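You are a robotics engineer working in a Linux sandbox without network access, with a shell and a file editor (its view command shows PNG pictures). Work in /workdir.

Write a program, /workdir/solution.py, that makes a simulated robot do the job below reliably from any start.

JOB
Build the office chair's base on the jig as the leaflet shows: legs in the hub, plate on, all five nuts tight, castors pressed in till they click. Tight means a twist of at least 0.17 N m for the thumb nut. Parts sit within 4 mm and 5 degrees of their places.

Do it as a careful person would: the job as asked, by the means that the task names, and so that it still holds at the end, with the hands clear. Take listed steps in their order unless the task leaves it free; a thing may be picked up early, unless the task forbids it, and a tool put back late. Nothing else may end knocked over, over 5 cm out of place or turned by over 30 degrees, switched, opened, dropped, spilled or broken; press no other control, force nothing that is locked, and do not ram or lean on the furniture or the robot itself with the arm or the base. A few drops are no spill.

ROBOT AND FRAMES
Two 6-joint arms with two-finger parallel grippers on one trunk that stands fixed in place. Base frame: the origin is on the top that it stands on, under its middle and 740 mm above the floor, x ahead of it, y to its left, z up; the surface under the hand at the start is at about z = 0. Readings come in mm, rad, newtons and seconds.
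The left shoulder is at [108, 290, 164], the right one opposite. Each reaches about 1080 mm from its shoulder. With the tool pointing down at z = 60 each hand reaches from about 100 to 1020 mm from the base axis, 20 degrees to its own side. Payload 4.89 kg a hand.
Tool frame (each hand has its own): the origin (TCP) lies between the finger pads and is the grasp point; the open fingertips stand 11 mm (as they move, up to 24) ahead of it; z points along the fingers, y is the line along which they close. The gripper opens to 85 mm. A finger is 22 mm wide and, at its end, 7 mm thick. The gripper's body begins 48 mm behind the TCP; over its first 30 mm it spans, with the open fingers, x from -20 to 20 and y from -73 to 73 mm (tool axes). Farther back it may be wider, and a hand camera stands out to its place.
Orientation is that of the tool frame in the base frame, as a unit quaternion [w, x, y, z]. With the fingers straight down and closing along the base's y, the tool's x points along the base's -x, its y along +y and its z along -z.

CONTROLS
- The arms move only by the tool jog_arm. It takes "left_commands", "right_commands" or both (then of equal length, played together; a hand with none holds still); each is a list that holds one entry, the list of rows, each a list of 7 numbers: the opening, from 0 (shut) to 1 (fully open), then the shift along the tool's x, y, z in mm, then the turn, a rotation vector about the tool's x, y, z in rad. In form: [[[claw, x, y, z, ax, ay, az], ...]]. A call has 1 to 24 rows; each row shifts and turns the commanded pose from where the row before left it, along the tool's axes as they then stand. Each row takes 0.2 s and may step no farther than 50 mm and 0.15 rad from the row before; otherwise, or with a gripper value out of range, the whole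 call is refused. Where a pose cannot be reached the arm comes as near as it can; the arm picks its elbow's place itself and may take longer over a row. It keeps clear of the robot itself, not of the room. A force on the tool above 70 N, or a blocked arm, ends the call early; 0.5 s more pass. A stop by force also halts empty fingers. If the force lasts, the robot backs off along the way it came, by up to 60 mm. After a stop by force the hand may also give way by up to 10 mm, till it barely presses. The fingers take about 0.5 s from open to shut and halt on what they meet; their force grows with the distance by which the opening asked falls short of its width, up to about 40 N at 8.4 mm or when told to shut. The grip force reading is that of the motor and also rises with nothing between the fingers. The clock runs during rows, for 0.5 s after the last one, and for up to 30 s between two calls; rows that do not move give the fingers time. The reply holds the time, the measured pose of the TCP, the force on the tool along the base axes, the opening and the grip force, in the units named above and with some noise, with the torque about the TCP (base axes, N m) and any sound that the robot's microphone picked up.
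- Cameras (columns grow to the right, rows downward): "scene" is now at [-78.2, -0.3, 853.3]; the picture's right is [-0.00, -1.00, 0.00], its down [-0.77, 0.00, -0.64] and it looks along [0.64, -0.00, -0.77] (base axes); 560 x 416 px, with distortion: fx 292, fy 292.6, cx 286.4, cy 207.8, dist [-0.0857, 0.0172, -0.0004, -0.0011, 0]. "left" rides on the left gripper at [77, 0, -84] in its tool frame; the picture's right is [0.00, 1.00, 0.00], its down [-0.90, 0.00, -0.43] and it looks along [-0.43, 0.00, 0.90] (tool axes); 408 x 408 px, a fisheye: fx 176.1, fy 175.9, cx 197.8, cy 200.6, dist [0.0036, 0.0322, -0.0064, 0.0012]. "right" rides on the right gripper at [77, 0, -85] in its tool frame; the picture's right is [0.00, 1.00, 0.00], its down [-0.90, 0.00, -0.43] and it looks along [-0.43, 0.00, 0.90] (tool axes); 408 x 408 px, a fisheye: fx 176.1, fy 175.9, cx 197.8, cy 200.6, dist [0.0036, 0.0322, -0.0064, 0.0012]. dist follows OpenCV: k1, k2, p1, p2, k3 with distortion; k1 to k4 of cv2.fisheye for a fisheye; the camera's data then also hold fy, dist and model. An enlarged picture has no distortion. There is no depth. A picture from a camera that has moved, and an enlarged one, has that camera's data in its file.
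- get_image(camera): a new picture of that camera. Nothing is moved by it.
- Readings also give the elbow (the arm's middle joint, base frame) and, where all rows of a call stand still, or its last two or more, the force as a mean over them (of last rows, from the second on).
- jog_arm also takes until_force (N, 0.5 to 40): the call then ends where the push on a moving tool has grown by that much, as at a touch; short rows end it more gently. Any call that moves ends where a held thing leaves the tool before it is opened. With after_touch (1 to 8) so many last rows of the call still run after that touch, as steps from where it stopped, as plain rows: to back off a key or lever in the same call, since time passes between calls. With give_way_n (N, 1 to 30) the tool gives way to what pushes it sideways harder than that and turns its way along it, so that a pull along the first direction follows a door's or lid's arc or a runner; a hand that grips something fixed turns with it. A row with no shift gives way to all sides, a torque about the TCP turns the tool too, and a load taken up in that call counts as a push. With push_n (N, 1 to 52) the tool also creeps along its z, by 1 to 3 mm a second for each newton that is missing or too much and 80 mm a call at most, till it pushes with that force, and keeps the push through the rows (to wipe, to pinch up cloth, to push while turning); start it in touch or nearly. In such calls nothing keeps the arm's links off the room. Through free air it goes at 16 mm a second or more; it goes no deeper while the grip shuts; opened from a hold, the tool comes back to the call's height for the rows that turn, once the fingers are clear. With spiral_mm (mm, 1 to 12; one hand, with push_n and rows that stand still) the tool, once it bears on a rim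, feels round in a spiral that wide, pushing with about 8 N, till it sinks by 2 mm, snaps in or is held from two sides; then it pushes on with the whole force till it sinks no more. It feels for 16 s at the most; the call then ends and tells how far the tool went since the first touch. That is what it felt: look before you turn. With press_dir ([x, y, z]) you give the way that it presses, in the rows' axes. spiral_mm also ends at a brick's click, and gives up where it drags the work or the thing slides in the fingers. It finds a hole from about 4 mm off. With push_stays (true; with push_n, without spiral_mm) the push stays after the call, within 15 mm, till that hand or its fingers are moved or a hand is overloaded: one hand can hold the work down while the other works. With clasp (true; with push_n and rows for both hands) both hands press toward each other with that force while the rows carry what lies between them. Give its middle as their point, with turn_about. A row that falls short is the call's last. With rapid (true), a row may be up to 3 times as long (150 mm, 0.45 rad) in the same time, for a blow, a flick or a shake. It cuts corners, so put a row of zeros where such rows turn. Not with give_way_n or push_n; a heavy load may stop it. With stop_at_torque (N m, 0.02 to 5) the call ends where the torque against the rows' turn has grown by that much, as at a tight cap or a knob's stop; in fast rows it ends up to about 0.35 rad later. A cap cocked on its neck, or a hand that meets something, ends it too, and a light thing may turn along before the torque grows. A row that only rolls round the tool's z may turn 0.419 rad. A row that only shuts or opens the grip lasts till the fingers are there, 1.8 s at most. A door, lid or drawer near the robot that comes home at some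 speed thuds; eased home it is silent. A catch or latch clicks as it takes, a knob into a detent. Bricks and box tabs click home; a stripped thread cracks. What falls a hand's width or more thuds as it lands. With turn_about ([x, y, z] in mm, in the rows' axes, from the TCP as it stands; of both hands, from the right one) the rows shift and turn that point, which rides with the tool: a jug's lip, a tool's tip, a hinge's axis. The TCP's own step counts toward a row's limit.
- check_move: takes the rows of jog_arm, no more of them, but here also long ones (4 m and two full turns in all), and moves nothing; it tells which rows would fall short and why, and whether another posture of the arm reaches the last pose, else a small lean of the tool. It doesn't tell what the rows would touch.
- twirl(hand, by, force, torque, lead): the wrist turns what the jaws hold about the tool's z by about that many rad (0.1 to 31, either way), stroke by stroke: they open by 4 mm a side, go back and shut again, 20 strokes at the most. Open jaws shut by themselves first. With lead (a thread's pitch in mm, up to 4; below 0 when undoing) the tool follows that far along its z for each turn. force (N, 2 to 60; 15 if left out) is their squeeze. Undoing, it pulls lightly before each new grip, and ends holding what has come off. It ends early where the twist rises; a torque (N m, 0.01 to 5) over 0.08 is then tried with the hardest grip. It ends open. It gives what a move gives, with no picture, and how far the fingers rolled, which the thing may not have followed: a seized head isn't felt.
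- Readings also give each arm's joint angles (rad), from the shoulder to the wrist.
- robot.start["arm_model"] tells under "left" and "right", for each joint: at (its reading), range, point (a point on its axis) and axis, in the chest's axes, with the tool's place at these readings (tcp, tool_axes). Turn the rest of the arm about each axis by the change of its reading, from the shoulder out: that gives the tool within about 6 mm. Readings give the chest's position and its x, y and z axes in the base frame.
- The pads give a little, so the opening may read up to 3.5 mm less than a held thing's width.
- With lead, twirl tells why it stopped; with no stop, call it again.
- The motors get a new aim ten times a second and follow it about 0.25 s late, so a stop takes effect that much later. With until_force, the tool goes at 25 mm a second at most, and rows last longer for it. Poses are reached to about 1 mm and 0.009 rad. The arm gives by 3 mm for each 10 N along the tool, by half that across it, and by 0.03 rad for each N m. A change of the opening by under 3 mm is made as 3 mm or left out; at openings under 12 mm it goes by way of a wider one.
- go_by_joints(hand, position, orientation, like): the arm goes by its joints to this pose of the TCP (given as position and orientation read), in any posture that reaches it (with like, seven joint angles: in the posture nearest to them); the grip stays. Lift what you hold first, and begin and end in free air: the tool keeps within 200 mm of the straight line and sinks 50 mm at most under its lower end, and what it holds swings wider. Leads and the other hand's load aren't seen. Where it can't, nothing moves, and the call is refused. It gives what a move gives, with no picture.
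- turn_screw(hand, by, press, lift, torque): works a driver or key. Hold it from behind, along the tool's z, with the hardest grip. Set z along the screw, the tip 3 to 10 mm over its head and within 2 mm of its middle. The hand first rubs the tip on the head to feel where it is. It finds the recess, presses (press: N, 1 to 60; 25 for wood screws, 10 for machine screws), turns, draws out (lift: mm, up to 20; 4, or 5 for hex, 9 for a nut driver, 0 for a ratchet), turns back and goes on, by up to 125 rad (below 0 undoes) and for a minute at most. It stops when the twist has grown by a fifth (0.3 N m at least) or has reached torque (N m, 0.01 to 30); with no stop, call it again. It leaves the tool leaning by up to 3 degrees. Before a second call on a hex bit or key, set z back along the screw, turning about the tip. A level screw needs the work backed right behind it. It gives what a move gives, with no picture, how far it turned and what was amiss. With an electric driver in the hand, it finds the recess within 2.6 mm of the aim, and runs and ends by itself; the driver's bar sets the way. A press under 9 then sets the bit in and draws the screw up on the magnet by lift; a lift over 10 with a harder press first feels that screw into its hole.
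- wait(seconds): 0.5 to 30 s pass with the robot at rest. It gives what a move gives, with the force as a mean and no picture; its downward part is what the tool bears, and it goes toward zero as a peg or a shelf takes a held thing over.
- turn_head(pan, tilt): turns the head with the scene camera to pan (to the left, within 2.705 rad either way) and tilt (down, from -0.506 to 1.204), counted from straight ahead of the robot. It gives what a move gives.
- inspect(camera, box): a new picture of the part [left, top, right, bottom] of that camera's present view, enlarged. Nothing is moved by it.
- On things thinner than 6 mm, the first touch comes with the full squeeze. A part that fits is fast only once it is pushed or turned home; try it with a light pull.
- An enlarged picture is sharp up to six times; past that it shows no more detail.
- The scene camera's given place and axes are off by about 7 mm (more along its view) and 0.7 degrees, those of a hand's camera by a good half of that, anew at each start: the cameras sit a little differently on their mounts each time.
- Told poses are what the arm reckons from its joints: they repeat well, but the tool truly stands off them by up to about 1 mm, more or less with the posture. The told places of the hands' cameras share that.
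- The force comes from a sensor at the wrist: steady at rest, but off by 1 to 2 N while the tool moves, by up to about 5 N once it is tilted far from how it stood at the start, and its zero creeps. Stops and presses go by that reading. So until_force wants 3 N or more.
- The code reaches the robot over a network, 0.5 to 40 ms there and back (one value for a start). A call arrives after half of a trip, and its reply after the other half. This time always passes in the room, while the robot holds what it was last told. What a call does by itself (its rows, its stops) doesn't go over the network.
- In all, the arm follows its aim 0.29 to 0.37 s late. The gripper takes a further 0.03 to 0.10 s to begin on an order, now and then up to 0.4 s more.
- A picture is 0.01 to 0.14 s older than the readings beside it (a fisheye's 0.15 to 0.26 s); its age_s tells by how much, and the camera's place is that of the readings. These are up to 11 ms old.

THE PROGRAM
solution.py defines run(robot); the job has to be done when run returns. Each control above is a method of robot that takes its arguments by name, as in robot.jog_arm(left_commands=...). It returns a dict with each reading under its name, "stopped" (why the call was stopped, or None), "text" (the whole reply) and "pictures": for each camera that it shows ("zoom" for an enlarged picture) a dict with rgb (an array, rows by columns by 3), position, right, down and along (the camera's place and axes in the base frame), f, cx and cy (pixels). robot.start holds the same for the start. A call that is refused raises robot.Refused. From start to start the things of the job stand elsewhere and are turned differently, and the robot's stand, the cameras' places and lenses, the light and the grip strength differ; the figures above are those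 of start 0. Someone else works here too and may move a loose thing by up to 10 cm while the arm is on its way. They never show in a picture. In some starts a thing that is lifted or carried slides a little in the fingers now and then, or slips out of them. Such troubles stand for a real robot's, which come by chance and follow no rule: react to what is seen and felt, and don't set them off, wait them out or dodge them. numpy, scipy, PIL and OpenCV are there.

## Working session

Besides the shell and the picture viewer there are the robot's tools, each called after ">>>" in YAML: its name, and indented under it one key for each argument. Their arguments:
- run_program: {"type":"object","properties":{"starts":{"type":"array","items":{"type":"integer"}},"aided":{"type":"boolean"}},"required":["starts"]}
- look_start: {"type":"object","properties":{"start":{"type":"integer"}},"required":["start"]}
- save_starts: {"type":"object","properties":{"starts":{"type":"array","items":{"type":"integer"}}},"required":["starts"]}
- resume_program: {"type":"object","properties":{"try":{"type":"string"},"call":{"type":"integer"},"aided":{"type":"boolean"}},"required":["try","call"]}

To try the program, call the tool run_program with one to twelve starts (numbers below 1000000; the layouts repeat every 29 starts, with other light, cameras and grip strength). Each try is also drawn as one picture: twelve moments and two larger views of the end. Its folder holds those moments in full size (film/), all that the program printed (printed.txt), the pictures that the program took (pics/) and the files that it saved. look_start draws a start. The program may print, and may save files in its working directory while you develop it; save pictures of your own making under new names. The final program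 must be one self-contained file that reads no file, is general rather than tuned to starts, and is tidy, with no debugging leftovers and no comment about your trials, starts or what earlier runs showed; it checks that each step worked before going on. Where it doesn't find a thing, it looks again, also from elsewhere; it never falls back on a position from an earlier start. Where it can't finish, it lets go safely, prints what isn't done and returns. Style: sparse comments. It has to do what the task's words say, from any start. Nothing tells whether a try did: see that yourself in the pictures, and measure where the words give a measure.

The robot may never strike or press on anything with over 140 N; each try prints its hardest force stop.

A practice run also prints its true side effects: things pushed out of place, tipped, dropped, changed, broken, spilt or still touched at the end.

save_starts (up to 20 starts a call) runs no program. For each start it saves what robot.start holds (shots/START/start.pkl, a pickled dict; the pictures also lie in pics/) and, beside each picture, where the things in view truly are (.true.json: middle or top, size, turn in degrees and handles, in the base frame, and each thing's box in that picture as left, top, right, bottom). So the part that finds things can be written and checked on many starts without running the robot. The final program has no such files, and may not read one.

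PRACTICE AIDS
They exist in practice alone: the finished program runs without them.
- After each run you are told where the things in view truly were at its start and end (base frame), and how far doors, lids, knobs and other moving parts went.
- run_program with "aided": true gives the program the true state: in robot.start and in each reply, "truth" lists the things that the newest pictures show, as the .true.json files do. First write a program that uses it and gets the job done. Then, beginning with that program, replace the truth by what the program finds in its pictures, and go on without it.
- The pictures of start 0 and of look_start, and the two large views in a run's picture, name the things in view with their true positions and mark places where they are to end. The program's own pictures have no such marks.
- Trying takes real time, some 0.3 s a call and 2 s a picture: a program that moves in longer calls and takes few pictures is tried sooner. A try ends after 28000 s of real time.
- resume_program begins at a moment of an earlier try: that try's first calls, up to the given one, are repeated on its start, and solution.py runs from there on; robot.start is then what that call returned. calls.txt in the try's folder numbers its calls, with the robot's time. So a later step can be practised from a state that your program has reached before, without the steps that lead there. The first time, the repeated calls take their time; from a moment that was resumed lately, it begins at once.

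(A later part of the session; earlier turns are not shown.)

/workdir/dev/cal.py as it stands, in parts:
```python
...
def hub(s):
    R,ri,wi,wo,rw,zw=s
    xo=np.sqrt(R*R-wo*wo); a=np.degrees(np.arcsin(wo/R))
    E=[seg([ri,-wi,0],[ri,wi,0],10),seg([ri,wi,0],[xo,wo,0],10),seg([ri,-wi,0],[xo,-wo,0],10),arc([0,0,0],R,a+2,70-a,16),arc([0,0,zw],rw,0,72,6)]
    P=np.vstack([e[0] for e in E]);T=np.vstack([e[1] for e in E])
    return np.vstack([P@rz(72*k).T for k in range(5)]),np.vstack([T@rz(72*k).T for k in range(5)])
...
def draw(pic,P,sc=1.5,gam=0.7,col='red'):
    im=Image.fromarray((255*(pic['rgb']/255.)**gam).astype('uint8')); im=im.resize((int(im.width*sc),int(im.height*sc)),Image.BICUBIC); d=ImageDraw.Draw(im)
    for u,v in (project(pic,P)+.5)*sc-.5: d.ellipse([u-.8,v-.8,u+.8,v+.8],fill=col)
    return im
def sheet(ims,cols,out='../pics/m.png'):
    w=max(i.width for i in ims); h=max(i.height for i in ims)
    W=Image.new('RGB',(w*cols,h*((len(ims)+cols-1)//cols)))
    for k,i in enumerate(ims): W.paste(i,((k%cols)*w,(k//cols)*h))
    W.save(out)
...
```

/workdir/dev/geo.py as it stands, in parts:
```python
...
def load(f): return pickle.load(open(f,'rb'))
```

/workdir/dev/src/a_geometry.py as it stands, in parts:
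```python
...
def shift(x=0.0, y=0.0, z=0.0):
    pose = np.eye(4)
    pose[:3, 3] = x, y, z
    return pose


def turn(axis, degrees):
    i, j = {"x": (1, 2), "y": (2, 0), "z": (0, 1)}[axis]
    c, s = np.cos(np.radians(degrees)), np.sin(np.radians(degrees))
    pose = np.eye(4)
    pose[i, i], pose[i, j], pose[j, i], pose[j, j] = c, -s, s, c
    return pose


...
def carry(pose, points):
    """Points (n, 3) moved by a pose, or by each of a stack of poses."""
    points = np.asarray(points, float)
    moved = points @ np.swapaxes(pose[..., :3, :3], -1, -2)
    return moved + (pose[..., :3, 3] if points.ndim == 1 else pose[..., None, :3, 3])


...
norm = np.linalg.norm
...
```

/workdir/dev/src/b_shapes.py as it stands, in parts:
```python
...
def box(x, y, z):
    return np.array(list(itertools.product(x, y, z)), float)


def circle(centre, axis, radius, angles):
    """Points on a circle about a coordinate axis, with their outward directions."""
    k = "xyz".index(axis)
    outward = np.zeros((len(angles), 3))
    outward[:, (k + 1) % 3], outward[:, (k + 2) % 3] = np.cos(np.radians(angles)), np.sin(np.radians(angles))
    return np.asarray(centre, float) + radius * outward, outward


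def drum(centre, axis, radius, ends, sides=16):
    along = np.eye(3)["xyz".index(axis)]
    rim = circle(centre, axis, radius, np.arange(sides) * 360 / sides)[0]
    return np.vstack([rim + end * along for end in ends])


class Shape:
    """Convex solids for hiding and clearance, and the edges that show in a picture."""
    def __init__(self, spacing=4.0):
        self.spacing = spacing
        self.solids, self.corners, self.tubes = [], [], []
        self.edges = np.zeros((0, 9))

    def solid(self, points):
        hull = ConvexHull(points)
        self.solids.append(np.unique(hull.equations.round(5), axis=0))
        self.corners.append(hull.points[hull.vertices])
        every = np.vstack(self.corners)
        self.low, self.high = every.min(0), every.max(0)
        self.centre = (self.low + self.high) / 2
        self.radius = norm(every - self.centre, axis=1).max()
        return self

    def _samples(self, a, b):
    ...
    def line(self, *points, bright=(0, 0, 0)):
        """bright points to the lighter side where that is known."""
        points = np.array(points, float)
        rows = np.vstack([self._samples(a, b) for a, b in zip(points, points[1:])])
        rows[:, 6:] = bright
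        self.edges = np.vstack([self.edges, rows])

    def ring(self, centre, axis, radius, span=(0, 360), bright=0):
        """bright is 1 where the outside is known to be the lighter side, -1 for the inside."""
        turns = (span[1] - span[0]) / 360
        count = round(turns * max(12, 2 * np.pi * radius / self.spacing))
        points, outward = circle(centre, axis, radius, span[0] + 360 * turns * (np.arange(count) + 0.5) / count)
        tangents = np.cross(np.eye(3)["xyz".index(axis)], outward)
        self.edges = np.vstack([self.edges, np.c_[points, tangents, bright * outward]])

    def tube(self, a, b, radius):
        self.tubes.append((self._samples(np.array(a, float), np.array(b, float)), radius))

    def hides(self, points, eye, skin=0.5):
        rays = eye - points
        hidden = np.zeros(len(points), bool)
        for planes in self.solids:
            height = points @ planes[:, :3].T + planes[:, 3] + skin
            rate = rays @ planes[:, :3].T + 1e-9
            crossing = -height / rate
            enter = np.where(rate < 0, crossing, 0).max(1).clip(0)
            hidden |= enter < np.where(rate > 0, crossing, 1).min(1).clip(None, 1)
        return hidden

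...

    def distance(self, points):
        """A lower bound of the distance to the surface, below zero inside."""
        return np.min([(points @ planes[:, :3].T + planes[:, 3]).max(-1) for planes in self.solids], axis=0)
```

```bash
cd /workdir; cat dev/geo.py dev/shapes_fit.py dev/f1.py dev/f2.py dev/f3.py; cat truth.py
```

```text
import numpy as np, cv2, pickle
from PIL import Image
def axes(pic): return np.array([pic['right'],pic['down'],pic['along']]).T
def project(pic,P):
    v=(np.asarray(P,float)-pic['position'])@axes(pic)
    x,y,z=v[...,0],v[...,1],v[...,2]
    m=pic.get('model')
    if m=='fisheye':
        r=np.hypot(x,y)+1e-9; th=np.arctan2(r,z); k=pic['dist']
        s=th*(1+k[0]*th**2+k[1]*th**4+k[2]*th**6+k[3]*th**8)/r
        a,b=x*s,y*s
    else:
        a,b=x/z,y/z
        if m=='radial':
            k1,k2,p1,p2,k3=pic['dist']; r2=a*a+b*b; s=1+k1*r2+k2*r2**2+k3*r2**3
            a,b=a*s+2*p1*a*b+p2*(r2+2*a*a),b*s+p1*(r2+2*b*b)+2*p2*a*b
    return np.stack([pic['cx']+pic['f']*a,pic['cy']+pic.get('fy',pic['f'])*b],-1)
def ray(pic,u,v):
    K=np.array([[pic['f'],0,pic['cx']],[0,pic.get('fy',pic['f']),pic['cy']],[0,0,1]])
    p=np.array([[[u,v]]],float); m=pic.get('model')
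    if m=='fisheye': q=cv2.fisheye.undistortPoints(p,K,np.array(pic['dist'])[:4])
    else: q=cv2.undistortPoints(p,K,np.array(pic['dist']) if m else None)
    d=axes(pic)@np.array([*q[0,0],1]); return d/np.linalg.norm(d)
def onz(pic,u,v,z):
    d=ray(pic,u,v); return pic['position']+d*(z-pic['position'][2])/d[2]
def tri(obs):
    A=np.zeros((3,3));b=np.zeros(3)
    for pic,u,v in obs:
        d=ray(pic,u,v);M=np.eye(3)-np.outer(d,d);A+=M;b+=M@pic['position']
    return np.linalg.solve(A,b)
def rect(pic,x0,x1,y0,y1,z,res):
    xs=np.arange(x1,x0,-res);ys=np.arange(y1,y0,-res)
    X,Y=np.meshgrid(xs,ys,indexing='ij')
    uv=project(pic,np.stack([X,Y,np.full_like(X,z)],-1)).astype('float32')
    return cv2.remap(pic['rgb'],uv[...,0],uv[...,1],cv2.INTER_CUBIC)
def load(f): return pickle.load(open(f,'rb'))
exec(open('src/a_geometry.py').read()); exec(open('src/b_shapes.py').read())
from cal import *
from cal import rz
np.set_printoptions(precision=2,suppress=True,linewidth=190)
def cgray(pic): return cv2.GaussianBlur(np.sqrt(pic['rgb'].astype('float32')/255),(0,0),0.8)
def cmatch(pic,P,T,N,w):
    uv=project(pic,P); t=unit(project(pic,P+0.1*T)-uv); n=np.c_[-t[:,1],t[:,0]]
    pol=np.sign(((project(pic,P+0.1*N)-uv)*n).sum(1))
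    s=np.arange(-w-1,w+1.01,0.25); g=cgray(pic); prof=0
    for o in(-2,-1,0,1,2):
        q=(uv[:,None]+s[None,:,None]*n[:,None]+o*t[:,None]).astype('float32')
        prof=prof+cv2.remap(g,q[...,0],q[...,1],cv2.INTER_CUBIC,borderMode=cv2.BORDER_REPLICATE)/5
    dd=prof[:,8:]-prof[:,:-8]; d=norm(dd,axis=2)/1.73*(dd.sum(2)*pol[:,None]>=0); s=s[4:-4]
    pk=np.zeros_like(d); pk[:,1:-1]=d[:,1:-1]*(d[:,1:-1]>=d[:,2:])*(d[:,1:-1]>d[:,:-2])
    k=np.argmax(np.sqrt(pk)*np.exp(-1.0*(s/w)**2),1); i=np.arange(len(k)); k=np.clip(k,1,len(s)-2)
    den=d[i,k-1]-2*d[i,k]+d[i,k+1]; off=s[k]+0.25*np.clip(0.5*(d[i,k-1]-d[i,k+1])/np.minimum(den,-1e-6),-1,1)
    H,W=g.shape[:2]; ok=(uv[:,0]>4)&(uv[:,0]<W-4)&(uv[:,1]>4)&(uv[:,1]<H-4)
    return uv+off[:,None]*n,n,np.clip(pk[i,k]/0.03,0,1)*ok*(pk[i,k]>0.008)
class Fixed(Shape):
    def _samples(self,a,b):
        count=8
        points = a + (b - a) * ((np.arange(count) + 0.5) / count)[:, None]
        return np.c_[points, np.tile(unit(b - a), (count, 1)), np.zeros((count, 3))]
    def ring(self, centre, axis, radius, span=(0, 360), bright=0):
        turns = (span[1] - span[0]) / 360; count=round(36*turns)+2
        points, outward = circle(centre, axis, radius, span[0] + 360 * turns * (np.arange(count) + 0.5) / count)
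        tangents = np.cross(np.eye(3)["xyz".index(axis)], outward)
        self.edges = np.vstack([self.edges, np.c_[points, tangents, bright * outward]])
def rows(sh,eye):
    h=sh.hides; sh.hides=lambda p,e:np.zeros(len(p),bool); r=sh.outline(eye); sh.hides=h; return r
def shapefit(make,par,groups,fixed=(),ws=(8,5,3,2,2),sig=2.0,cols=3,sc=1.5):
    # groups: list of [T0,[pics]]
    names=[k for k in par if k not in fixed]; p0=np.array([par[k] for k in names],float)
    items=[(g,pic) for g,(T,ps) in enumerate(groups) for pic in ps]
    z=np.r_[p0,np.zeros(6*len(groups)),np.zeros(2*len(items))]
    def state(z):
        sh=make(**{**par,**dict(zip(names,z))}); out=[]
        for j,(g,pic) in enumerate(items):
            T=groups[g][0]@twist(z[len(names)+6*g:][:6]); o=z[len(names)+6*len(groups)+2*j:][:2]
            T=shift(*(o[0]*pic['right']+o[1]*pic['down']))@T
            eye=carry(inv(T),pic['position']); out.append((T,eye,rows(sh,eye)))
        return sh,out
    for it,w in enumerate(ws):
        sh,st=state(z); M=[]
        for (g,pic),(T,eye,r) in zip(items,st):
            q,n,wt=cmatch(pic,carry(T,r[:,:3]),r[:,3:6]@T[:3,:3].T,r[:,6:]@T[:3,:3].T,w); M.append((q,n,wt*~sh.hides(r[:,:3],eye)))
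        def f(z):
            sh,st=state(z)
            return np.concatenate([wt*((project(pic,carry(T,r[:,:3]))-q)*n).sum(1) for (g,pic),(T,eye,r),(q,n,wt) in zip(items,st,M)]+[(z[:len(names)]-p0)/(sig if it else .2),z[len(names)+6*len(groups):]/0.3])
        o=least_squares(f,z,loss='cauchy',f_scale=w/4,x_scale='jac',max_nfev=8); z=o.x
    print({k:round(float(v),2) for k,v in zip(names,z)},'med',np.median(np.abs(o.fun[o.fun!=0])))
    sh,st=state(z); ims=[]
    for g in range(len(groups)):
        T=groups[g][0]@twist(z[len(names)+6*g:][:6]); print('pose',T[:3,3],Rotation.from_matrix(T[:3,:3]).as_euler('ZYX',degrees=True),'box centre',carry(T,sh.centre),sh.high-sh.low)
    print('offsets',z[len(names)+6*len(groups):])
    for (g,pic),(T,eye,r) in zip(items,st): ims.append(draw(pic,carry(T,sh.outline(eye)[:,:3]),sc,0.6))
    sheet(ims,cols); return ims
r='../runs/007_start10/'
cR=np.load('cal10R.npy');cL=np.load('cal10L.npy')
L=lambda n,c:fix(load(r+n+'.pkl'),c)
exec(open('shapes_fit.py').read())
def leg(x0,w0,x1,w1,x2,w2,z2,x3,w3,z3,xs,zs,rs,rh,zb0,zb1,zb2,zb3,ra,rb,wa,wb,rw):
    s=Fixed()
    st=[(x0,w0,0,zb0),(x1,w1,0,zb1),(x2,w2,z2,zb2),(x3,w3,z3,zb3)]
    for a,b in zip(st,st[1:]): s.solid(np.vstack([box([x],[-w,w],[t,u]) for x,w,t,u in(a,b)]))
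    s.solid(drum((xs,0,0),'z',rs,(-4,zs)))
    for k in(-1,1):
        s.line(*[(x,k*w,t) for x,w,t,u in st]); s.line(*[(x,k*w,u) for x,w,t,u in st]); s.line((x0,k*w0,0),(x0,k*w0,zb0))
        top=lambda x:z2+(z3-z2)*(x-x2)/(x3-x2)
        s.line((ra,k*wa,top(ra)),(rb,k*wb,top(rb)),bright=(0,k,0))
        for i in range(4):
            xa=ra+(rb-ra+rw)*i/4; xb=ra+(rb-ra+rw)*(i+1)/4-rw
            s.line((xa,k*rw/2,top(xa)),(xb,k*rw/2,top(xb)),bright=(0,-k,0))
            for x,b in((xa,-1),(xb,1)): s.line((x,k*2,top(x)),(x,k*13,top(x)),bright=(b,0,0))
    s.line((x0,-w0,0),(x0,w0,0)); s.ring((xs,0,zs),'z',rs); s.ring((xs,0,zs),'z',rh,bright=1); s.tube((xs,0,0),(xs,0,zs),rs)
    return s
par=dict(x0=38.8,w0=18.4,x1=75,w1=12.6,x2=92.7,w2=24,z2=2.4,x3=240.7,w3=17,z3=15.5,xs=253,zs=22.5,rs=18,rh=6,zb0=-39,zb1=-39,zb2=-32,zb3=-5,ra=98,rb=228,wa=15,wb=14.4,rw=2.5)
T=shift(790,-468,45.8)@turn('z',90)@turn('y',10.2)@shift(-38.8)
shapefit(leg,par,[[T,[L(n,cR) for n in('leg0','leg1','leg2','leg3')]],[shift(-80)@T,[L(n,cR) for n in('leg0','leg1','leg3')]],[shift(-320)@T,[L('legb0',cR)]]],fixed=('x0','zb0','zb1'),ws=(6,4,3,2,2,1.5),sig=4,cols=4,sc=1.15)
exec(open('shapes_fit.py').read())
def castor(xw,zw,yf,ro,ri,rt,yt,rs,zt,rc,zc,rh,zh,rd,yd,a0,a1,zr,yi,rin):
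    s=Fixed(); c=np.array([xw,0,zw])
    for k in(-1,1):
        s.solid(np.vstack([drum(c,'y',rt,(k*(yt-2),k*(yt+2)),24),drum(c,'y',ro,(k*yf,),24),drum(c,'y',rin,(k*yi,),24)]))
        s.ring(c+[0,k*yf,0],'y',ro,bright=-1); s.ring(c+[0,k*yf,0],'y',ri,bright=1)
        s.ring(c+[0,k*yd,0],'y',rd,(a0,a1)); s.ring(c+[0,k*yi,0],'y',rin,(-80,80))
    s.solid(drum(c,'y',0,(-yd,yd),1).tolist()+[p+[0,k*yd,0] for k in(-1,1) for p in circle(c,'y',rd,np.linspace(a0,a1,7))[0]])
    for a in(a0,a1):
        p=circle(c,'y',rd,[a])[0][0]; s.line(p-[0,yd,0],p+[0,yd,0])
    s.solid(drum((0,0,0),'z',rs,(zt,0))); s.solid(drum((0,0,0),'z',rh,(0,zh)))
    s.tube((0,0,zt+3),(0,0,0),rs); s.tube((0,0,zc),(0,0,zh),rh)
    s.ring((0,0,zc),'z',rh); s.ring((0,0,zh),'z',rh); s.ring((0,0,zt),'z',rc)
    return s
par=dict(xw=20,zw=35,yf=24,ro=23.3,ri=17.3,rt=25,yt=14,rs=5.5,zt=-22,rc=3.5,zc=2.5,rh=8.5,zh=33,rd=28.5,yd=23,a0=96,a1=240,zr=0,yi=7,rin=24)
T=frame((548.7,429.4,24),np.array([[.208,0,-.978],[-.978,0,-.208],[0,1,0]]))@shift(-20,0,-35)
shapefit(castor,par,[[T,[L(f'cas{i}',cL) for i in range(6)]]],fixed=('zw','zr','rt','yt','yf'),ws=(8,6,4,3,2,2),cols=3,sc=1.3,sig=3)
exec(open('shapes_fit.py').read())
def plate(R,t,rh,pc,ro,ri,h):
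    s=Fixed(); s.solid(drum((0,0,0),'z',R,(0,t),36))
    s.ring((0,0,t),'z',R); s.ring((0,0,h),'z',ro); s.ring((0,0,h),'z',ri)
    for p in circle((0,0,t),'z',pc,36+72*np.arange(5))[0]: s.ring(p,'z',rh)
    return s
T=shift(826,598.5,0)@turn('z',17-36)
shapefit(plate,dict(R=74,t=2,rh=3.6,pc=57.5,ro=27,ri=24,h=17),[[T,[L(f'pla{i}',cL) for i in range(3)]]],fixed=('t',),ws=(6,4,3,2,2))
def nut(r,a,z0,rb,h):
    s=Fixed(); s.solid(drum((0,0,0),'z',r-1,(z0,h))); s.solid(drum((0,0,0),'z',rb,(0,z0)))
    t=np.radians(np.arange(33)*360/32); rr=r-a+a*np.cos(8*t)
    for z in(z0,h): s.line(*np.c_[rr*np.cos(t),rr*np.sin(t),0*t+z])
    s.ring((0,0,0),'z',rb); s.tube((0,0,0),(0,0,z0),rb)
    return s
shapefit(nut,dict(r=12,a=.6,z0=9,rb=7,h=21),[[shift(560,594,0)@turn('z',0),[L(f'nut{i}',cL) for i in range(2)]]],fixed=('h',),ws=(10,6,4,3,2,2))
def hubs(R,ri,wi,wo,pc,zs,rs,zf,zb):
    s=Fixed(); xo=np.sqrt(R*R-wo*wo); a=np.degrees(np.arcsin(wo/R))
    s.solid(drum((0,0,0),'z',R,(zb,zf),30)); s.solid(np.vstack([carry(turn('z',72*k),box([ri],[-wi,wi],[zf,0])) for k in range(5)]))
    for k in range(5):
        t=turn('z',72*k); c=lambda *p:carry(t,p)
        s.line(*c((xo,-wo,0),(ri,-wi,0),(ri,wi,0),(xo,wo,0))); s.ring((0,0,0),'z',R,(72*k+a,72*k+72-a)); s.ring((0,0,zf),'z',R,(72*k-a,72*k+a))
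        pts=np.vstack([circle((0,0,0),'z',R,np.linspace(72*k+a,72*k+72-a,6))[0],c((ri,wi,0)),carry(turn('z',72*k+72),[(ri,-wi,0)])])
        s.solid(np.vstack([pts,pts+[0,0,zf]]))
        s.ring(circle((0,0,zs),'z',pc,[72*k+36])[0][0],'z',rs,bright=-1)
    return s
shapefit(hubs,dict(R=74,ri=38.3,wi=19.2,wo=13.3,pc=57.5,zs=12,rs=2.3,zf=-40,zb=-50),[[shift(664.5,44.9,62),[L(f'hubL{i}',cL) for i in range(7)]]],fixed=('zb',),ws=(6,4,3,2,2),cols=4,sc=1)
a,b=L('blk0',cL),L('blk1',cL)
def jig(ap,t,x0,x1,w,h):
    s=Fixed(); s.solid(drum((0,0,0),'z',100,(0,1)))
    for k in range(5):
        c=lambda *p:carry(turn('z',72*k),p)
        s.line(*c((-ap,-130,t),(-ap,130,t))); s.line(*c((x0,-w,h),(x0,w,h),(x1,w,h),(x1,-w,h),(x0,-w,h)))
    return s
k=1/1.15
for o in (((207,212),(658-469,272)),((277,241),(680-469,234)),((253,322),(754-469,262)),((183,296),(731-469,297))):
    P=tri([(a,o[0][0]*k,o[0][1]*k),(b,o[1][0]*k,o[1][1]*k)]); print(carry(inv(shift(664.5,44.9,0)@turn('z',72)),P))
shapefit(jig,dict(ap=218,t=12,x0=212,x1=245,w=17,h=52),[[shift(664.5,44.9,0),[a,b,L('strip0',cL),L('strip1',cL)]]],ws=(10,8,6,4,3,2,2),cols=4,sc=1,sig=5)
import json,sys,glob
def things(s):
    out={}
    for c in ('scene','left','right'):
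        for t in json.load(open(f'shots/{s}/pics/000_{c}.true.json'))['things']:
            out[(t['name'],tuple(t.get('centre',t.get('top',[0]))))]=t
    return [out[k] for k in sorted(out)]
if __name__=='__main__':
    for s in sys.argv[1:]:
        print('start',s)
        for t in things(s):
            print('  ',{k:v for k,v in t.items() if k not in('box',)})
```

```bash
cd /workdir/dev; sed -i 's/count=round(36\*turns)+2/count=36 if turns>0.99 else 14/' shapes_fit.py; python3 f2.py; cd ..; python3 truth.py 10; python3 -c "
import pickle
s=pickle.load(open('shots/0/start.pkl','rb'))
print(s.keys()); print(s['arm_model']); print(s['text'])"
```

```text
{'xw': 20.1, 'ro': 23.27, 'ri': 17.65, 'rs': 5.52, 'zt': -22.01, 'rc': 3.84, 'zc': 2.0, 'rh': 8.31, 'zh': 33.11, 'rd': 28.54, 'yd': 22.01, 'a0': 93.31, 'a1': 241.69, 'yi': 7.37, 'rin': 23.08} med 0.1921461521092271
pose [578.67 456.3   24.86] [-77.74   0.08  89.86] box centre [564.39 432.59  24.88] [56.91 48.   82.01]
offsets [ 0.32 -0.02  0.13 -0.08  0.25 -0.08  0.3  -0.13  0.54  0.2   0.17 -0.28]
start 10
   {'name': 'base leg', 'centre': [470.0, -356.0, 17.0], 'size': [232.0, 48.0, 62.0], 'yaw': 90.0, 'tilt': 10, 'foot_top_z': [-33.0, 67.0]}
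   {'name': 'base leg', 'centre': [550.0, -356.0, 17.0], 'size': [232.0, 48.0, 62.0], 'yaw': 90.0, 'tilt': 10, 'foot_top_z': [-33.0, 67.0]}
   {'name': 'base leg', 'centre': [630.0, -356.0, 17.0], 'size': [232.0, 48.0, 62.0], 'yaw': 90.0, 'tilt': 10, 'foot_top_z': [-33.0, 67.0]}
   {'name': 'base leg', 'centre': [710.0, -356.0, 17.0], 'size': [232.0, 48.0, 62.0], 'yaw': 90.0, 'tilt': 10, 'foot_top_z': [-33.0, 67.0]}
   {'name': 'base leg', 'centre': [790.0, -356.0, 17.0], 'size': [232.0, 48.0, 62.0], 'yaw': 90.0, 'tilt': 10, 'foot_top_z': [-33.0, 67.0]}
   {'name': 'clamp plate', 'centre': [826.0, 599.0, 9.0], 'size': [148.0, 148.0, 17.0], 'yaw': 143.0, 'tilt': 0, 'foot_top_z': [0.0, 17.0]}
   {'name': 'thumb nut', 'centre': [463.0, 518.0, 11.0], 'size': [24.0, 24.0, 21.0], 'yaw': -89.0, 'tilt': 0, 'foot_top_z': [0.0, 21.0]}
   {'name': 'thumb nut', 'centre': [467.0, 449.0, 11.0], 'size': [24.0, 24.0, 21.0], 'yaw': 103.0, 'tilt': 0, 'foot_top_z': [0.0, 21.0]}
   {'name': 'thumb nut', 'centre': [560.0, 594.0, 11.0], 'size': [24.0, 24.0, 21.0], 'yaw': 162.0, 'tilt': 0, 'foot_top_z': [0.0, 21.0]}
   {'name': 'thumb nut', 'centre': [580.0, 498.0, 11.0], 'size': [24.0, 24.0, 21.0], 'yaw': 171.0, 'tilt': 0, 'foot_top_z': [0.0, 21.0]}
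   {'name': 'thumb nut', 'centre': [774.0, 454.0, 11.0], 'size': [24.0, 24.0, 21.0], 'yaw': -70.0, 'tilt': 0, 'foot_top_z': [0.0, 21.0]}
   {'name': 'twin-wheel castor', 'centre': [472.0, 311.0, 24.0], 'size': [57.0, 48.0, 82.0], 'yaw': -147.0, 'tilt': 90, 'foot_top_z': [0.0, 48.0]}
   {'name': 'twin-wheel castor', 'centre': [565.0, 220.0, 27.0], 'size': [57.0, 48.0, 82.0], 'yaw': -91.0, 'tilt': 30, 'foot_top_z': [-23.0, 77.0]}
   {'name': 'twin-wheel castor', 'centre': [565.0, 433.0, 24.0], 'size': [57.0, 48.0, 82.0], 'yaw': -78.0, 'tilt': 90, 'foot_top_z': [0.0, 48.0]}
   {'name': 'twin-wheel castor', 'centre': [789.0, 224.0, 27.0], 'size': [57.0, 48.0, 82.0], 'yaw': -157.0, 'tilt': 30, 'foot_top_z': [-23.0, 77.0]}
   {'name': 'twin-wheel castor', 'centre': [863.0, 446.0, 24.0], 'size': [57.0, 48.0, 82.0], 'yaw': -90.0, 'tilt': 90, 'foot_top_z': [0.0, 48.0]}
dict_keys(['stopped', 'text', 'time', 'left_position', 'left_orientation', 'left_ft_force', 'left_ft_torque', 'left_gripper_width', 'left_grasp_force', 'left_joint angles', 'left_elbow', 'right_position', 'right_orientation', 'right_ft_force', 'right_ft_torque', 'right_gripper_width', 'right_grasp_force', 'right_joint angles', 'right_elbow', 'chest position', 'chest axes', 'head pan, tilt', 'pictures', 'arm_model'])
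{'left': {'at': [-0.35081, -0.1967, 0.0, 1.7195, 1.5235, 1.57062, -0.35291], 'range': [[-2.96706, 2.96706], [-1.65806, 1.95477], [0.0, 0.0], [0.03491, 2.86234], [-1.15192, 4.76475], [-2.96706, 2.96706], [-3.05433, 3.05433]], 'point': [[60.0, 420.0, 0.0], [107.4, 290.4, 0.0], [107.4, 290.4, 0.0], [-15.6, 384.9, 416.8], [352.1, 519.4, 435.6], [395.8, 400.2, 435.6], [489.7, 434.6, 335.7]], 'axis': [[0.0, 0.0, -1.0], [-0.3437, 0.9391, 0.0], [0.0, 0.0, 0.0], [-0.3437, 0.9391, 0.0], [0.3437, -0.9391, 0.0], [0.9391, 0.3437, 0.0006], [-0.0006, -0.0001, 1.0]], 'slides': [False, False, False, False, False, False, False], 'tcp': [489.8, 434.6, 193.6], 'tool_axes': [[-1.0, 0.002, -0.0006], [0.002, 1.0, 0.0001], [0.0006, 0.0001, -1.0]]}, 'right': {'at': [0.00698, 0.25429, 0.0, 1.47253, 1.72823, 1.57062, 0.00733], 'range': [[-2.96706, 2.96706], [-1.65806, 1.95477], [0.0, 0.0], [0.03491, 2.86234], [-1.15192, 4.76475], [-2.96706, 2.96706], [-3.05433, 3.05433]], 'point': [[60.0, -420.0, 0.0], [59.0, -282.0, 0.0], [59.0, -282.0, 0.0], [166.9, -412.2, 411.4], [554.1, -409.5, 350.4], [553.2, -282.5, 350.4], [653.3, -281.8, 250.6]], 'axis': [[0.0, 0.0, 1.0], [-0.007, 1.0, 0.0], [0.0, 0.0, 0.0], [-0.007, 1.0, 0.0], [0.007, -1.0, 0.0], [-1.0, -0.007, -0.0014], [0.0014, 0.0001, -1.0]], 'slides': [False, False, False, False, False, False, False], 'tcp': [653.5, -281.8, 108.5], 'tool_axes': [[-1.0, 0.0003, -0.0014], [0.0003, 1.0, 0.0001], [0.0014, 0.0001, -1.0]]}}
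time: 0.0
left_position: [489.9, 434.6, 357.7]
left_orientation: [0.0, 0.001, 1.0, 0.0]
left_ft_force: [0.0, 0.0, 0.0]
left_ft_torque: [0.0, 0.0, 0.0]
left_gripper_width: 85.3
left_grasp_force: 0.1
left_joint angles: [-0.351, -0.197, 0.0, 1.719, 1.524, 1.571, -0.353]
left_elbow: [-16.0, 384.9, 581.0]
right_position: [653.5, -281.6, 272.7]
right_orientation: [0.001, 0.0, 1.0, 0.0]
right_ft_force: [0.0, 0.0, 0.0]
right_ft_torque: [0.0, 0.0, 0.0]
right_gripper_width: 85.3
right_grasp_force: 0.0
right_joint angles: [0.007, 0.255, 0.0, 1.473, 1.728, 1.571, 0.007]
right_elbow: [166.9, -412.2, 575.0]
chest position: [0.1, 0.0, 163.8]
chest axes: [[1.0, 0.0, 0.0], [0.0, 1.0, 0.0], [0.0, 0.0, 1.0]]
head pan, tilt: [-0.003, 0.88]
```

View /workdir/start0/pics/000_scene.png

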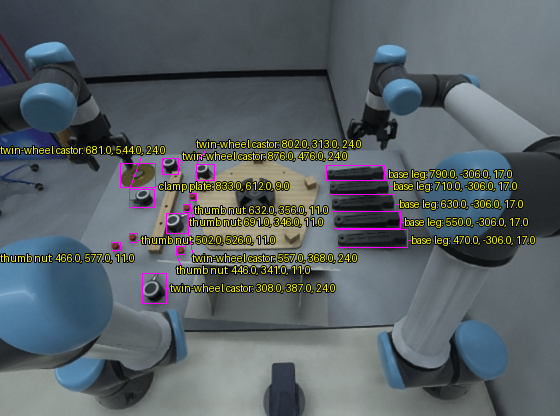

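```bash
cd /workdir; python3 - <<'E'
import pickle,numpy as np
from PIL import Image
ims=[]
for s in range(18):
    p=pickle.load(open(f'shots/{s}/start.pkl','rb'))['pictures']['scene']['rgb']
    ims.append(p[120:350,100:440])
rows=[np.hstack(ims[i:i+4]) for i in (0,4,8,12)]
Image.fromarray(np.vstack(rows)).save('pics/m.png')
E
ls runs/006_start10/*.pkl runs/004*/*.pkl runs/005*/*.pkl | tr '\n' ' '; cat dev/cal.py | head -80
```

```text
runs/004_start0/hub.pkl runs/004_start0/hub_z.pkl runs/004_start0/leaf.pkl runs/004_start0/leaf_z.pkl runs/004_start0/legs.pkl runs/004_start0/legs_z.pkl runs/004_start0/parts.pkl runs/004_start0/plate.pkl runs/004_start0/plate_z.pkl runs/004_start0/sc_hub.pkl runs/005_start0/cast_side.pkl runs/005_start0/cast_side2.pkl runs/005_start0/cast_top.pkl runs/005_start0/hubside_z.pkl runs/005_start0/hubtop.pkl runs/005_start0/hubtop_z.pkl runs/005_start0/leaf.pkl runs/005_start0/leaf_0.pkl runs/005_start0/leaf_1.pkl runs/005_start0/leaf_2.pkl runs/005_start0/leaf_3.pkl runs/005_start0/leg_end.pkl runs/005_start0/leg_side.pkl runs/005_start0/leg_top.pkl runs/005_start0/nut_side.pkl runs/005_start0/nut_top.pkl runs/005_start0/plate_side.pkl runs/005_start0/strip_top.pkl runs/006_start10/c0_side.pkl runs/006_start10/c0_side2.pkl runs/006_start10/c0_top.pkl runs/006_start10/c1_side.pkl runs/006_start10/c1_side2.pkl runs/006_start10/c1_top.pkl runs/006_start10/hubL0.pkl runs/006_start10/hubL1.pkl runs/006_start10/hubL2.pkl runs/006_start10/hubL3.pkl runs/006_start10/hubL4.pkl runs/006_start10/hubL5.pkl runs/006_start10/hubL6.pkl runs/006_start10/hubR0.pkl runs/006_start10/hubR1.pkl runs/006_start10/hubR2.pkl runs/006_start10/hubR3.pkl runs/006_start10/hubR4.pkl runs/006_start10/hubR5.pkl runs/006_start10/hubR6.pkl runs/006_start10/leafside.pkl runs/006_start10/leafside2.pkl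 runs/006_start10/leg0.pkl runs/006_start10/leg1.pkl runs/006_start10/leg2.pkl runs/006_start10/leg3.pkl runs/006_start10/scene.pkl from geo import *
from scipy.spatial.transform import Rotation as Rot
from scipy.optimize import least_squares
from scipy.ndimage import map_coordinates
from PIL import ImageDraw
def fix(pic,c):
    q=dict(pic); A=axes(pic); q['position']=pic['position']+A@c[:3]; A=A@Rot.from_rotvec(c[3:]).as_matrix()
    q['right'],q['down'],q['along']=A.T; return q
def seg(a,b,n):
    a,b=np.array(a,float),np.array(b,float); t=((np.arange(n)+1)/(n+1))[:,None]
    return a+(b-a)*t, np.tile((b-a)/np.linalg.norm(b-a),(n,1))
def arc(c,r,a0,a1,n):
    t=np.radians(a0+(a1-a0)*(np.arange(n)+.5)/n)
    return np.array(c)+r*np.c_[np.cos(t),np.sin(t),0*t], np.c_[-np.sin(t),np.cos(t),0*t]
def rz(a): return Rot.from_euler('z', a, degrees=True).as_matrix()
def hub(s):
    R,ri,wi,wo,rw,zw=s
    xo=np.sqrt(R*R-wo*wo); a=np.degrees(np.arcsin(wo/R))
    E=[seg([ri,-wi,0],[ri,wi,0],10),seg([ri,wi,0],[xo,wo,0],10),seg([ri,-wi,0],[xo,-wo,0],10),arc([0,0,0],R,a+2,70-a,16),arc([0,0,zw],rw,0,72,6)]
    P=np.vstack([e[0] for e in E]);T=np.vstack([e[1] for e in E])
    return np.vstack([P@rz(72*k).T for k in range(5)]),np.vstack([T@rz(72*k).T for k in range(5)])
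def gray(pic): return cv2.GaussianBlur(np.sqrt(pic['rgb'].astype('float32').mean(2)/255),(0,0),0.8)
def match(pic,P,T,w):
    uv=project(pic,P); t=project(pic,P+0.1*T)-uv; t/=np.linalg.norm(t,axis=1)[:,None]; n=np.c_[-t[:,1],t[:,0]]
    s=np.arange(-w-1,w+1.01,0.25); g=gray(pic); prof=0
    for o in(-2,-1,0,1,2):
        q=uv[:,None]+s[None,:,None]*n[:,None]+o*t[:,None]
        prof=prof+map_coordinates(g,[q[...,1],q[...,0]],order=1,mode='nearest')/5
    d=np.abs(prof[:,8:]-prof[:,:-8]); s=s[4:-4]
    k=np.argmax(d*np.exp(-0.5*(s/w)**2),1); i=np.arange(len(k))
    for _ in range(8):
        k=np.clip(k,1,len(s)-2); k=k+np.where(d[i,k+1]>d[i,k],1,np.where(d[i,k-1]>d[i,k],-1,0))
    k=np.clip(k,1,len(s)-2)
    den=d[i,k-1]-2*d[i,k]+d[i,k+1]; off=s[k]+0.25*np.clip(0.5*(d[i,k-1]-d[i,k+1])/np.minimum(den,-1e-6),-1,1)
    H,W=g.shape; ok=(uv[:,0]>4)&(uv[:,0]<W-4)&(uv[:,1]>4)&(uv[:,1]<H-4)&(k>1)&(k<len(s)-2)
    return uv+off[:,None]*n,n,np.clip(d[i,k]/0.03,0,1)*ok*(d[i,k]>0.008)
def draw(pic,P,sc=1.5,gam=0.7,col='red'):
    im=Image.fromarray((255*(pic['rgb']/255.)**gam).astype('uint8')); im=im.resize((int(im.width*sc),int(im.height*sc)),Image.BICUBIC); d=ImageDraw.Draw(im)
    for u,v in (project(pic,P)+.5)*sc-.5: d.ellipse([u-.8,v-.8,u+.8,v+.8],fill=col)
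    return im
def sheet(ims,cols,out='../pics/m.png'):
    w=max(i.width for i in ims); h=max(i.height for i in ims)
    W=Image.new('RGB',(w*cols,h*((len(ims)+cols-1)//cols)))
    for k,i in enumerate(ims): W.paste(i,((k%cols)*w,(k//cols)*h))
    W.save(out)
if __name__=='__main__':
    np.set_printoptions(precision=2,suppress=True,linewidth=170)
    r='../runs/007_start10/'
    for h in 'LR':
        pics=[load(r+f'hub{h}{i}.pkl') for i in range(7)]
        sh=np.array([75,37,19.5,13.5,22,0.]); poses=[]
        # each picture alone
        def world(p,sh):
            P,T=hub(sh); R=Rot.from_rotvec(p[3:6]).as_matrix(); return P@R.T+p[:3],T@R.T
        for pic in pics:
            best=None
            for dx in(-5,0,5):
              for dy in(-5,0,5):
                p=np.array([665+dx,45+dy,60,0,0,0.])
                for w,nf in((12,[0,1]),(8,[0,1,2,5]),(4,range(6)),(2,range(6))):
                    q,n,wt=match(pic,*world(p,sh),w); nf=list(nf)
                    def f(z):
                        pp=p.copy();pp[nf]=z; return wt*((project(pic,world(pp,sh)[0])-q)*n).sum(1)
                    o=least_squares(f,p[nf],loss='cauchy',f_scale=w/4); p[nf]=o.x
                sc=(wt*(np.abs(o.fun)<1)).sum()
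                if best is None or sc>best[0]: best=(sc,p)
            poses.append(best[1])
        z=np.r_[sh,np.ravel(poses)]
        for w in(4,2,2):
            M=[match(pic,*world(z[6+6*i:12+6*i],z[:6]),w) for i,pic in enumerate(pics)]
            def f(z): return np.concatenate([wt*((project(pic,world(z[6+6*i:12+6*i],z[:6])[0])-q)*n).sum(1) for i,(pic,(q,n,wt)) in enumerate(zip(pics,M))]+[[100*(z[0]-75)]])
            o=least_squares(f,z,loss='cauchy',f_scale=0.5,x_scale='jac'); z=o.x
        print(h,'shape',z[:6],'med',np.median(np.abs(o.fun))); print(z[6:].reshape(-1,6)*[1,1,1,57.3,57.3,57.3])
        y=np.r_[z[:6],670,44,60,0,0,0,np.zeros(6)]
        def f(y): return np.concatenate([wt*((project(fix(pic,y[12:]),world(y[6:12],y[:6])[0])-q)*n).sum(1) for pic,(q,n,wt) in zip(pics,M)]+[y[9:12]*1e6,[1e3*(y[0]-74),1e3*(y[8]-62)]])
        o=least_squares(f,y,loss='soft_l1',f_scale=0.5,x_scale='jac'); y=o.x
        print('joint: shape',y[:6],'pose',y[6:9],y[9:12]*57.3,'cam',y[12:15],y[15:]*57.3,'med',np.median(np.abs(o.fun)))
        np.save(f'cal10{h}.npy',y[12:])
        for pic,(q,n,wt) in zip(pics,M):
            oo=least_squares(lambda p: wt*((project(fix(pic,y[12:]),world(p,y[:6])[0])-q)*n).sum(1),y[6:12],loss='cauchy',f_scale=.5)
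```

View /workdir/pics/m.png

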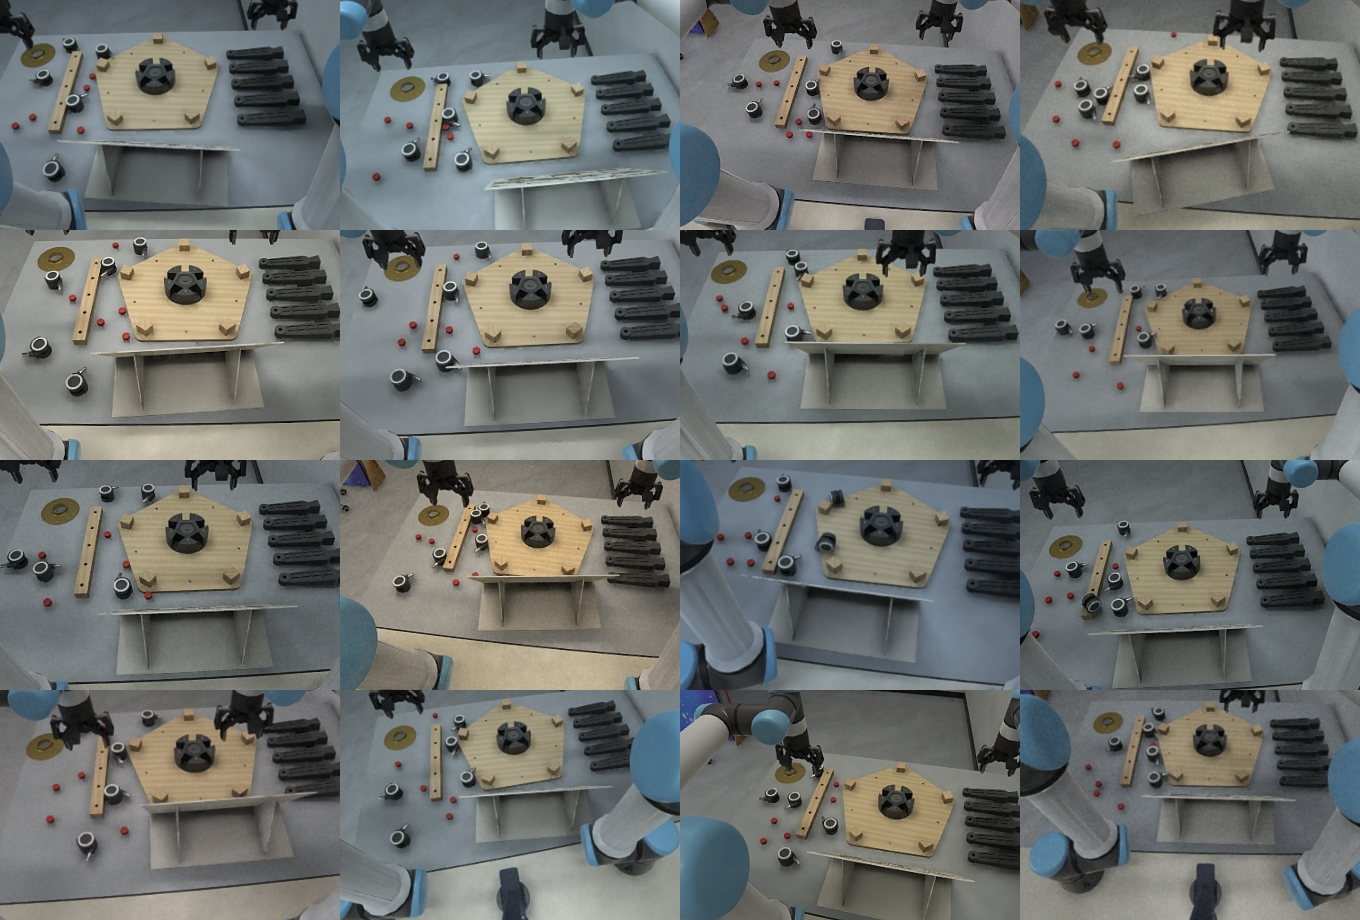

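```bash
cd /workdir/dev/src; python3 - <<'E'
s=open('b_shapes.py').read()
s=s.replace('''        self.solids.append(np.unique(hull.equations.round(5), axis=0))
        self.corners.append(hull.points[hull.vertices])
        every = np.vstack(self.corners)
        self.low, self.high = every.min(0), every.max(0)
        self.centre = (self.low + self.high) / 2
        self.radius = norm(every - self.centre, axis=1).max()
        return self
''','''        self.solids.append((np.unique(hull.equations.round(5), axis=0), hull.min_bound, hull.max_bound))
        self.corners = np.vstack([self.corners, hull.points[hull.vertices]])
        self.centre = (self.corners.min(0) + self.corners.max(0)) / 2
        self.radius = norm(self.corners - self.centre, axis=1).max()
        return self
''')
s=s.replace('''        self.solids, self.corners, self.tubes = [], [], []
        self.edges = np.zeros((0, 9))
''','''        self.solids, self.tubes = [], []
        self.corners, self.edges = np.zeros((0, 3)), np.zeros((0, 9))
''')
s=s.replace("        for planes in self.solids:\n            height","        for planes, _, _ in self.solids:\n            height")
i=s.index('    def distance')
s=s[:i]+'''    def distance(self, points, reach):
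        """A lower bound of the distance to the surface, below zero inside; looked at up to reach."""
        distance = np.full(len(points), np.inf)
        near = np.flatnonzero(norm(points - self.centre, axis=1) < self.radius + reach)
        for planes, low, high in self.solids:
            outside = norm(np.maximum(low - points[near], points[near] - high).clip(0), axis=1)
            close = outside < reach[near]
            gap = (points[near[close]] @ planes[:, :3].T + planes[:, 3]).max(1)
            gap = np.where(gap > 0, np.maximum(gap, outside[close]), gap)
            distance[near[close]] = np.minimum(distance[near[close]], gap)
        return distance
'''
open('b_shapes.py','w').write(s)
E
cat > c_models.py <<'E'


# ---------------------------------------------------------------- the parts and the bench

FIFTHS = [turn("z", 72 * k) for k in range(5)]
HUB_TOP = 62.0
STUD = turn("z", 36) @ shift(57.3)
SOCKET = shift(253.1, 0, 20.7)
AXLE = np.array([20.0, 0.0, 35.0])


def leg_shape():
    """In the hub's frame, as mounted along x."""
    shape = Shape(5)
    cuts = [(38.8, 18.5, 0, -39), (75.8, 12, 0, -39), (93.3, 24, 1.9, -29.4), (240.8, 17.75, 13.3, -5.1)]
    for pair in zip(cuts, cuts[1:]):
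        shape.solid(np.vstack([box([x], [-half, half], [top, foot]) for x, half, top, foot in pair]))
    socket = SOCKET[:3, 3]
    shape.solid(drum(socket, "z", 17.8, (-25, 0)))
    shape.ring(socket, "z", 17.8)
    shape.ring(socket, "z", 5.6, bright=1)
    shape.tube(socket - (0, 0, 20), socket, 17.8)
    shape.line((38.8, -18.5, 0), (38.8, 18.5, 0))

    def deck(x, y):
        return x, y, np.interp(x, (93.3, 240.8), (1.9, 13.3))

    for side in (-1, 1):
        shape.line(*[(x, side * half, top) for x, half, top, _ in cuts])
        shape.line(*[(x, side * half, foot) for x, half, _, foot in cuts])
        shape.line((38.8, side * 18.5, 0), (38.8, side * 18.5, -39))
        shape.line(deck(98.2, side * 15), deck(228.3, side * 15), bright=(0, side, 0))
        for near in 98.2 + 33.08 * np.arange(4):
            far = near + 30.88
            shape.line(deck(near, side * 2), deck(near, side * 13), bright=(-1, 0, 0))
            shape.line(deck(far, side * 2), deck(far, side * 13), bright=(1, 0, 0))
    return shape


def plate_shape():
    shape = Shape(5)
    shape.solid(drum((0, 0, 0), "z", 74, (0, 2), 30)).solid(drum((0, 0, 0), "z", 28, (2, 17)))
    shape.ring((0, 0, 2), "z", 74)
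    shape.ring((0, 0, 17), "z", 28)
    shape.ring((0, 0, 17), "z", 25)
    for fifth in FIFTHS:
        shape.ring(carry(fifth @ STUD, (0, 0, 2)), "z", 3.5)
    return shape


def nut_shape():
    shape = Shape(2)
    shape.solid(drum((0, 0, 0), "z", 11.4, (9, 21))).solid(drum((0, 0, 0), "z", 7, (0, 9)))
    angles = np.arange(33) * 360 / 32
    lobes = circle((0, 0, 0), "z", 11.35 + 0.65 * np.cos(np.radians(8 * angles))[:, None], angles)[0]
    for height in (9, 21):
        shape.line(*(lobes + (0, 0, height)))
    shape.ring((0, 0, 0), "z", 7)
    shape.tube((0, 0, 0), (0, 0, 9), 7)
    return shape


def castor_shape():
    """From the collar's seat, z toward the wheels and y along their axle."""
    shape = Shape(3)
    hood = circle(AXLE, "y", 28.5, np.linspace(93, 242, 7))[0]
    for side in (-1, 1):
        across = np.array([0, side, 0])
        shape.solid(np.vstack([drum(AXLE, "y", 25, (12 * side, 17 * side), 20), drum(AXLE, "y", 23.2, (7.4 * side, 24 * side), 20)]))
        shape.ring(AXLE + 24 * across, "y", 23.3, bright=-1)
        shape.ring(AXLE + 24 * across, "y", 17.6, bright=1)
        shape.ring(AXLE + 22 * across, "y", 28.5, (93, 242))
        shape.ring(AXLE + 7.4 * across, "y", 23.1, (-80, 80))
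    shape.solid(np.vstack([hood + (0, 22, 0), hood - (0, 22, 0)]))
    for end in hood[[0, -1]]:
        shape.line(end - (0, 22, 0), end + (0, 22, 0))
    shape.solid(drum((0, 0, 0), "z", 5.5, (-22, 0), 10)).solid(drum((0, 0, 0), "z", 8.4, (0, 33), 10))
    shape.tube((0, 0, -19), (0, 0, 0), 5.5)
    shape.tube((0, 0, 2), (0, 0, 33), 8.3)
    for height, radius in ((-22, 3.8), (2, 8.3), (33, 8.3)):
        shape.ring((0, 0, height), "z", radius)
    return shape


def hub_shape():
    """From the middle of its top."""
    shape = Shape(4)
    shape.solid(drum((0, 0, 0), "z", 74, (-HUB_TOP, -40), 20))
    shape.solid(np.vstack([carry(fifth, box([38.3], [-19.2, 19.2], [-40, 0])) for fifth in FIFTHS]))
    shape.ring((0, 0, -3.8), "z", 23.1)
    for k, fifth in enumerate(FIFTHS):
        shape.line(*carry(fifth, [(72.8, -13.3, 0), (38.3, -19.2, 0), (38.3, 19.2, 0), (72.8, 13.3, 0)]))
        shape.ring((0, 0, 0), "z", 74, (72 * k + 10.4, 72 * k + 61.6))
        wedge = np.vstack([circle((0, 0, 0), "z", 74, np.linspace(10.4, 61.6, 5))[0],
                           circle((0, 0, 0), "z", 42.8, [26.6, 45.4])[0]])
        shape.solid(carry(fifth, np.vstack([wedge, wedge - (0, 0, 40)])))
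        shape.solid(carry(fifth @ STUD, drum((0, 0, 0), "z", 3, (0, 10), 6)))
    return shape


def jig_shape():
    """The board, its five blocks and the strip beside it, from the table under the hub."""
    shape = Shape(12)
    shape.solid(np.vstack([carry(fifth, box([-218], [-150, 150], [0, 12])) for fifth in FIFTHS]))
    for fifth in FIFTHS:
        shape.solid(carry(fifth, box([206, 241], [-20, 20], [12, 47])))
        shape.line(*carry(fifth, [(-218, -140, 12), (-218, 140, 12)]))
    return shape.solid(box([-223, 156], [316, 354], [0, 28.5]))


def leaflet_shape():
    """The leaflet's stand, from the middle of its lower edge."""
    shape = Shape(12)
    shape.solid(np.vstack([box([0], [-210, 210], [0, 5]), box([-150], [-210, 210], [0, 266])]))
    return shape


LEG, PLATE, NUT, CASTOR = leg_shape(), plate_shape(), nut_shape(), castor_shape()
HUB, JIG, LEAFLET = hub_shape(), jig_shape(), leaflet_shape()
ROOM = Shape().solid(box([-2000, 2000], [-2000, 2000], [-100, 0])).solid(box([-2000, 2000], [-900, -630], [0, 2000]))
TRUNK = Shape().solid(box([-180, 20], [-70, 70], [0, 950]))
E
cd ..; cat > lf.py <<'E'
exec(open('shapes_fit.py').read())
import sys; sys.path.insert(0,'..')
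r6='../runs/006_start10/'
ims=[]
for n in ('scene','leafside','leafside2'):
    p=load(r6+n+'.pkl'); print(n,p['position'],p['along'],p.get('model'),p['f'],p['rgb'].shape)
    ims.append(draw(p,np.array([[265,-90,266],[265,325,266.]]),1.15,0.7))
sheet(ims,3)
E
python3 lf.py
```

```text
scene [-80.    9.8 851.7] [ 0.62  0.07 -0.78] radial 320.0 (416, 560, 3)
leafside [359.  364.4 440.4] [-0.14 -0.81 -0.58] None 232.6 (408, 408, 3)
leafside2 [485.7 246.2 495.3] [-0.46 -0.54 -0.71] None 231.7 (408, 408, 3)
```

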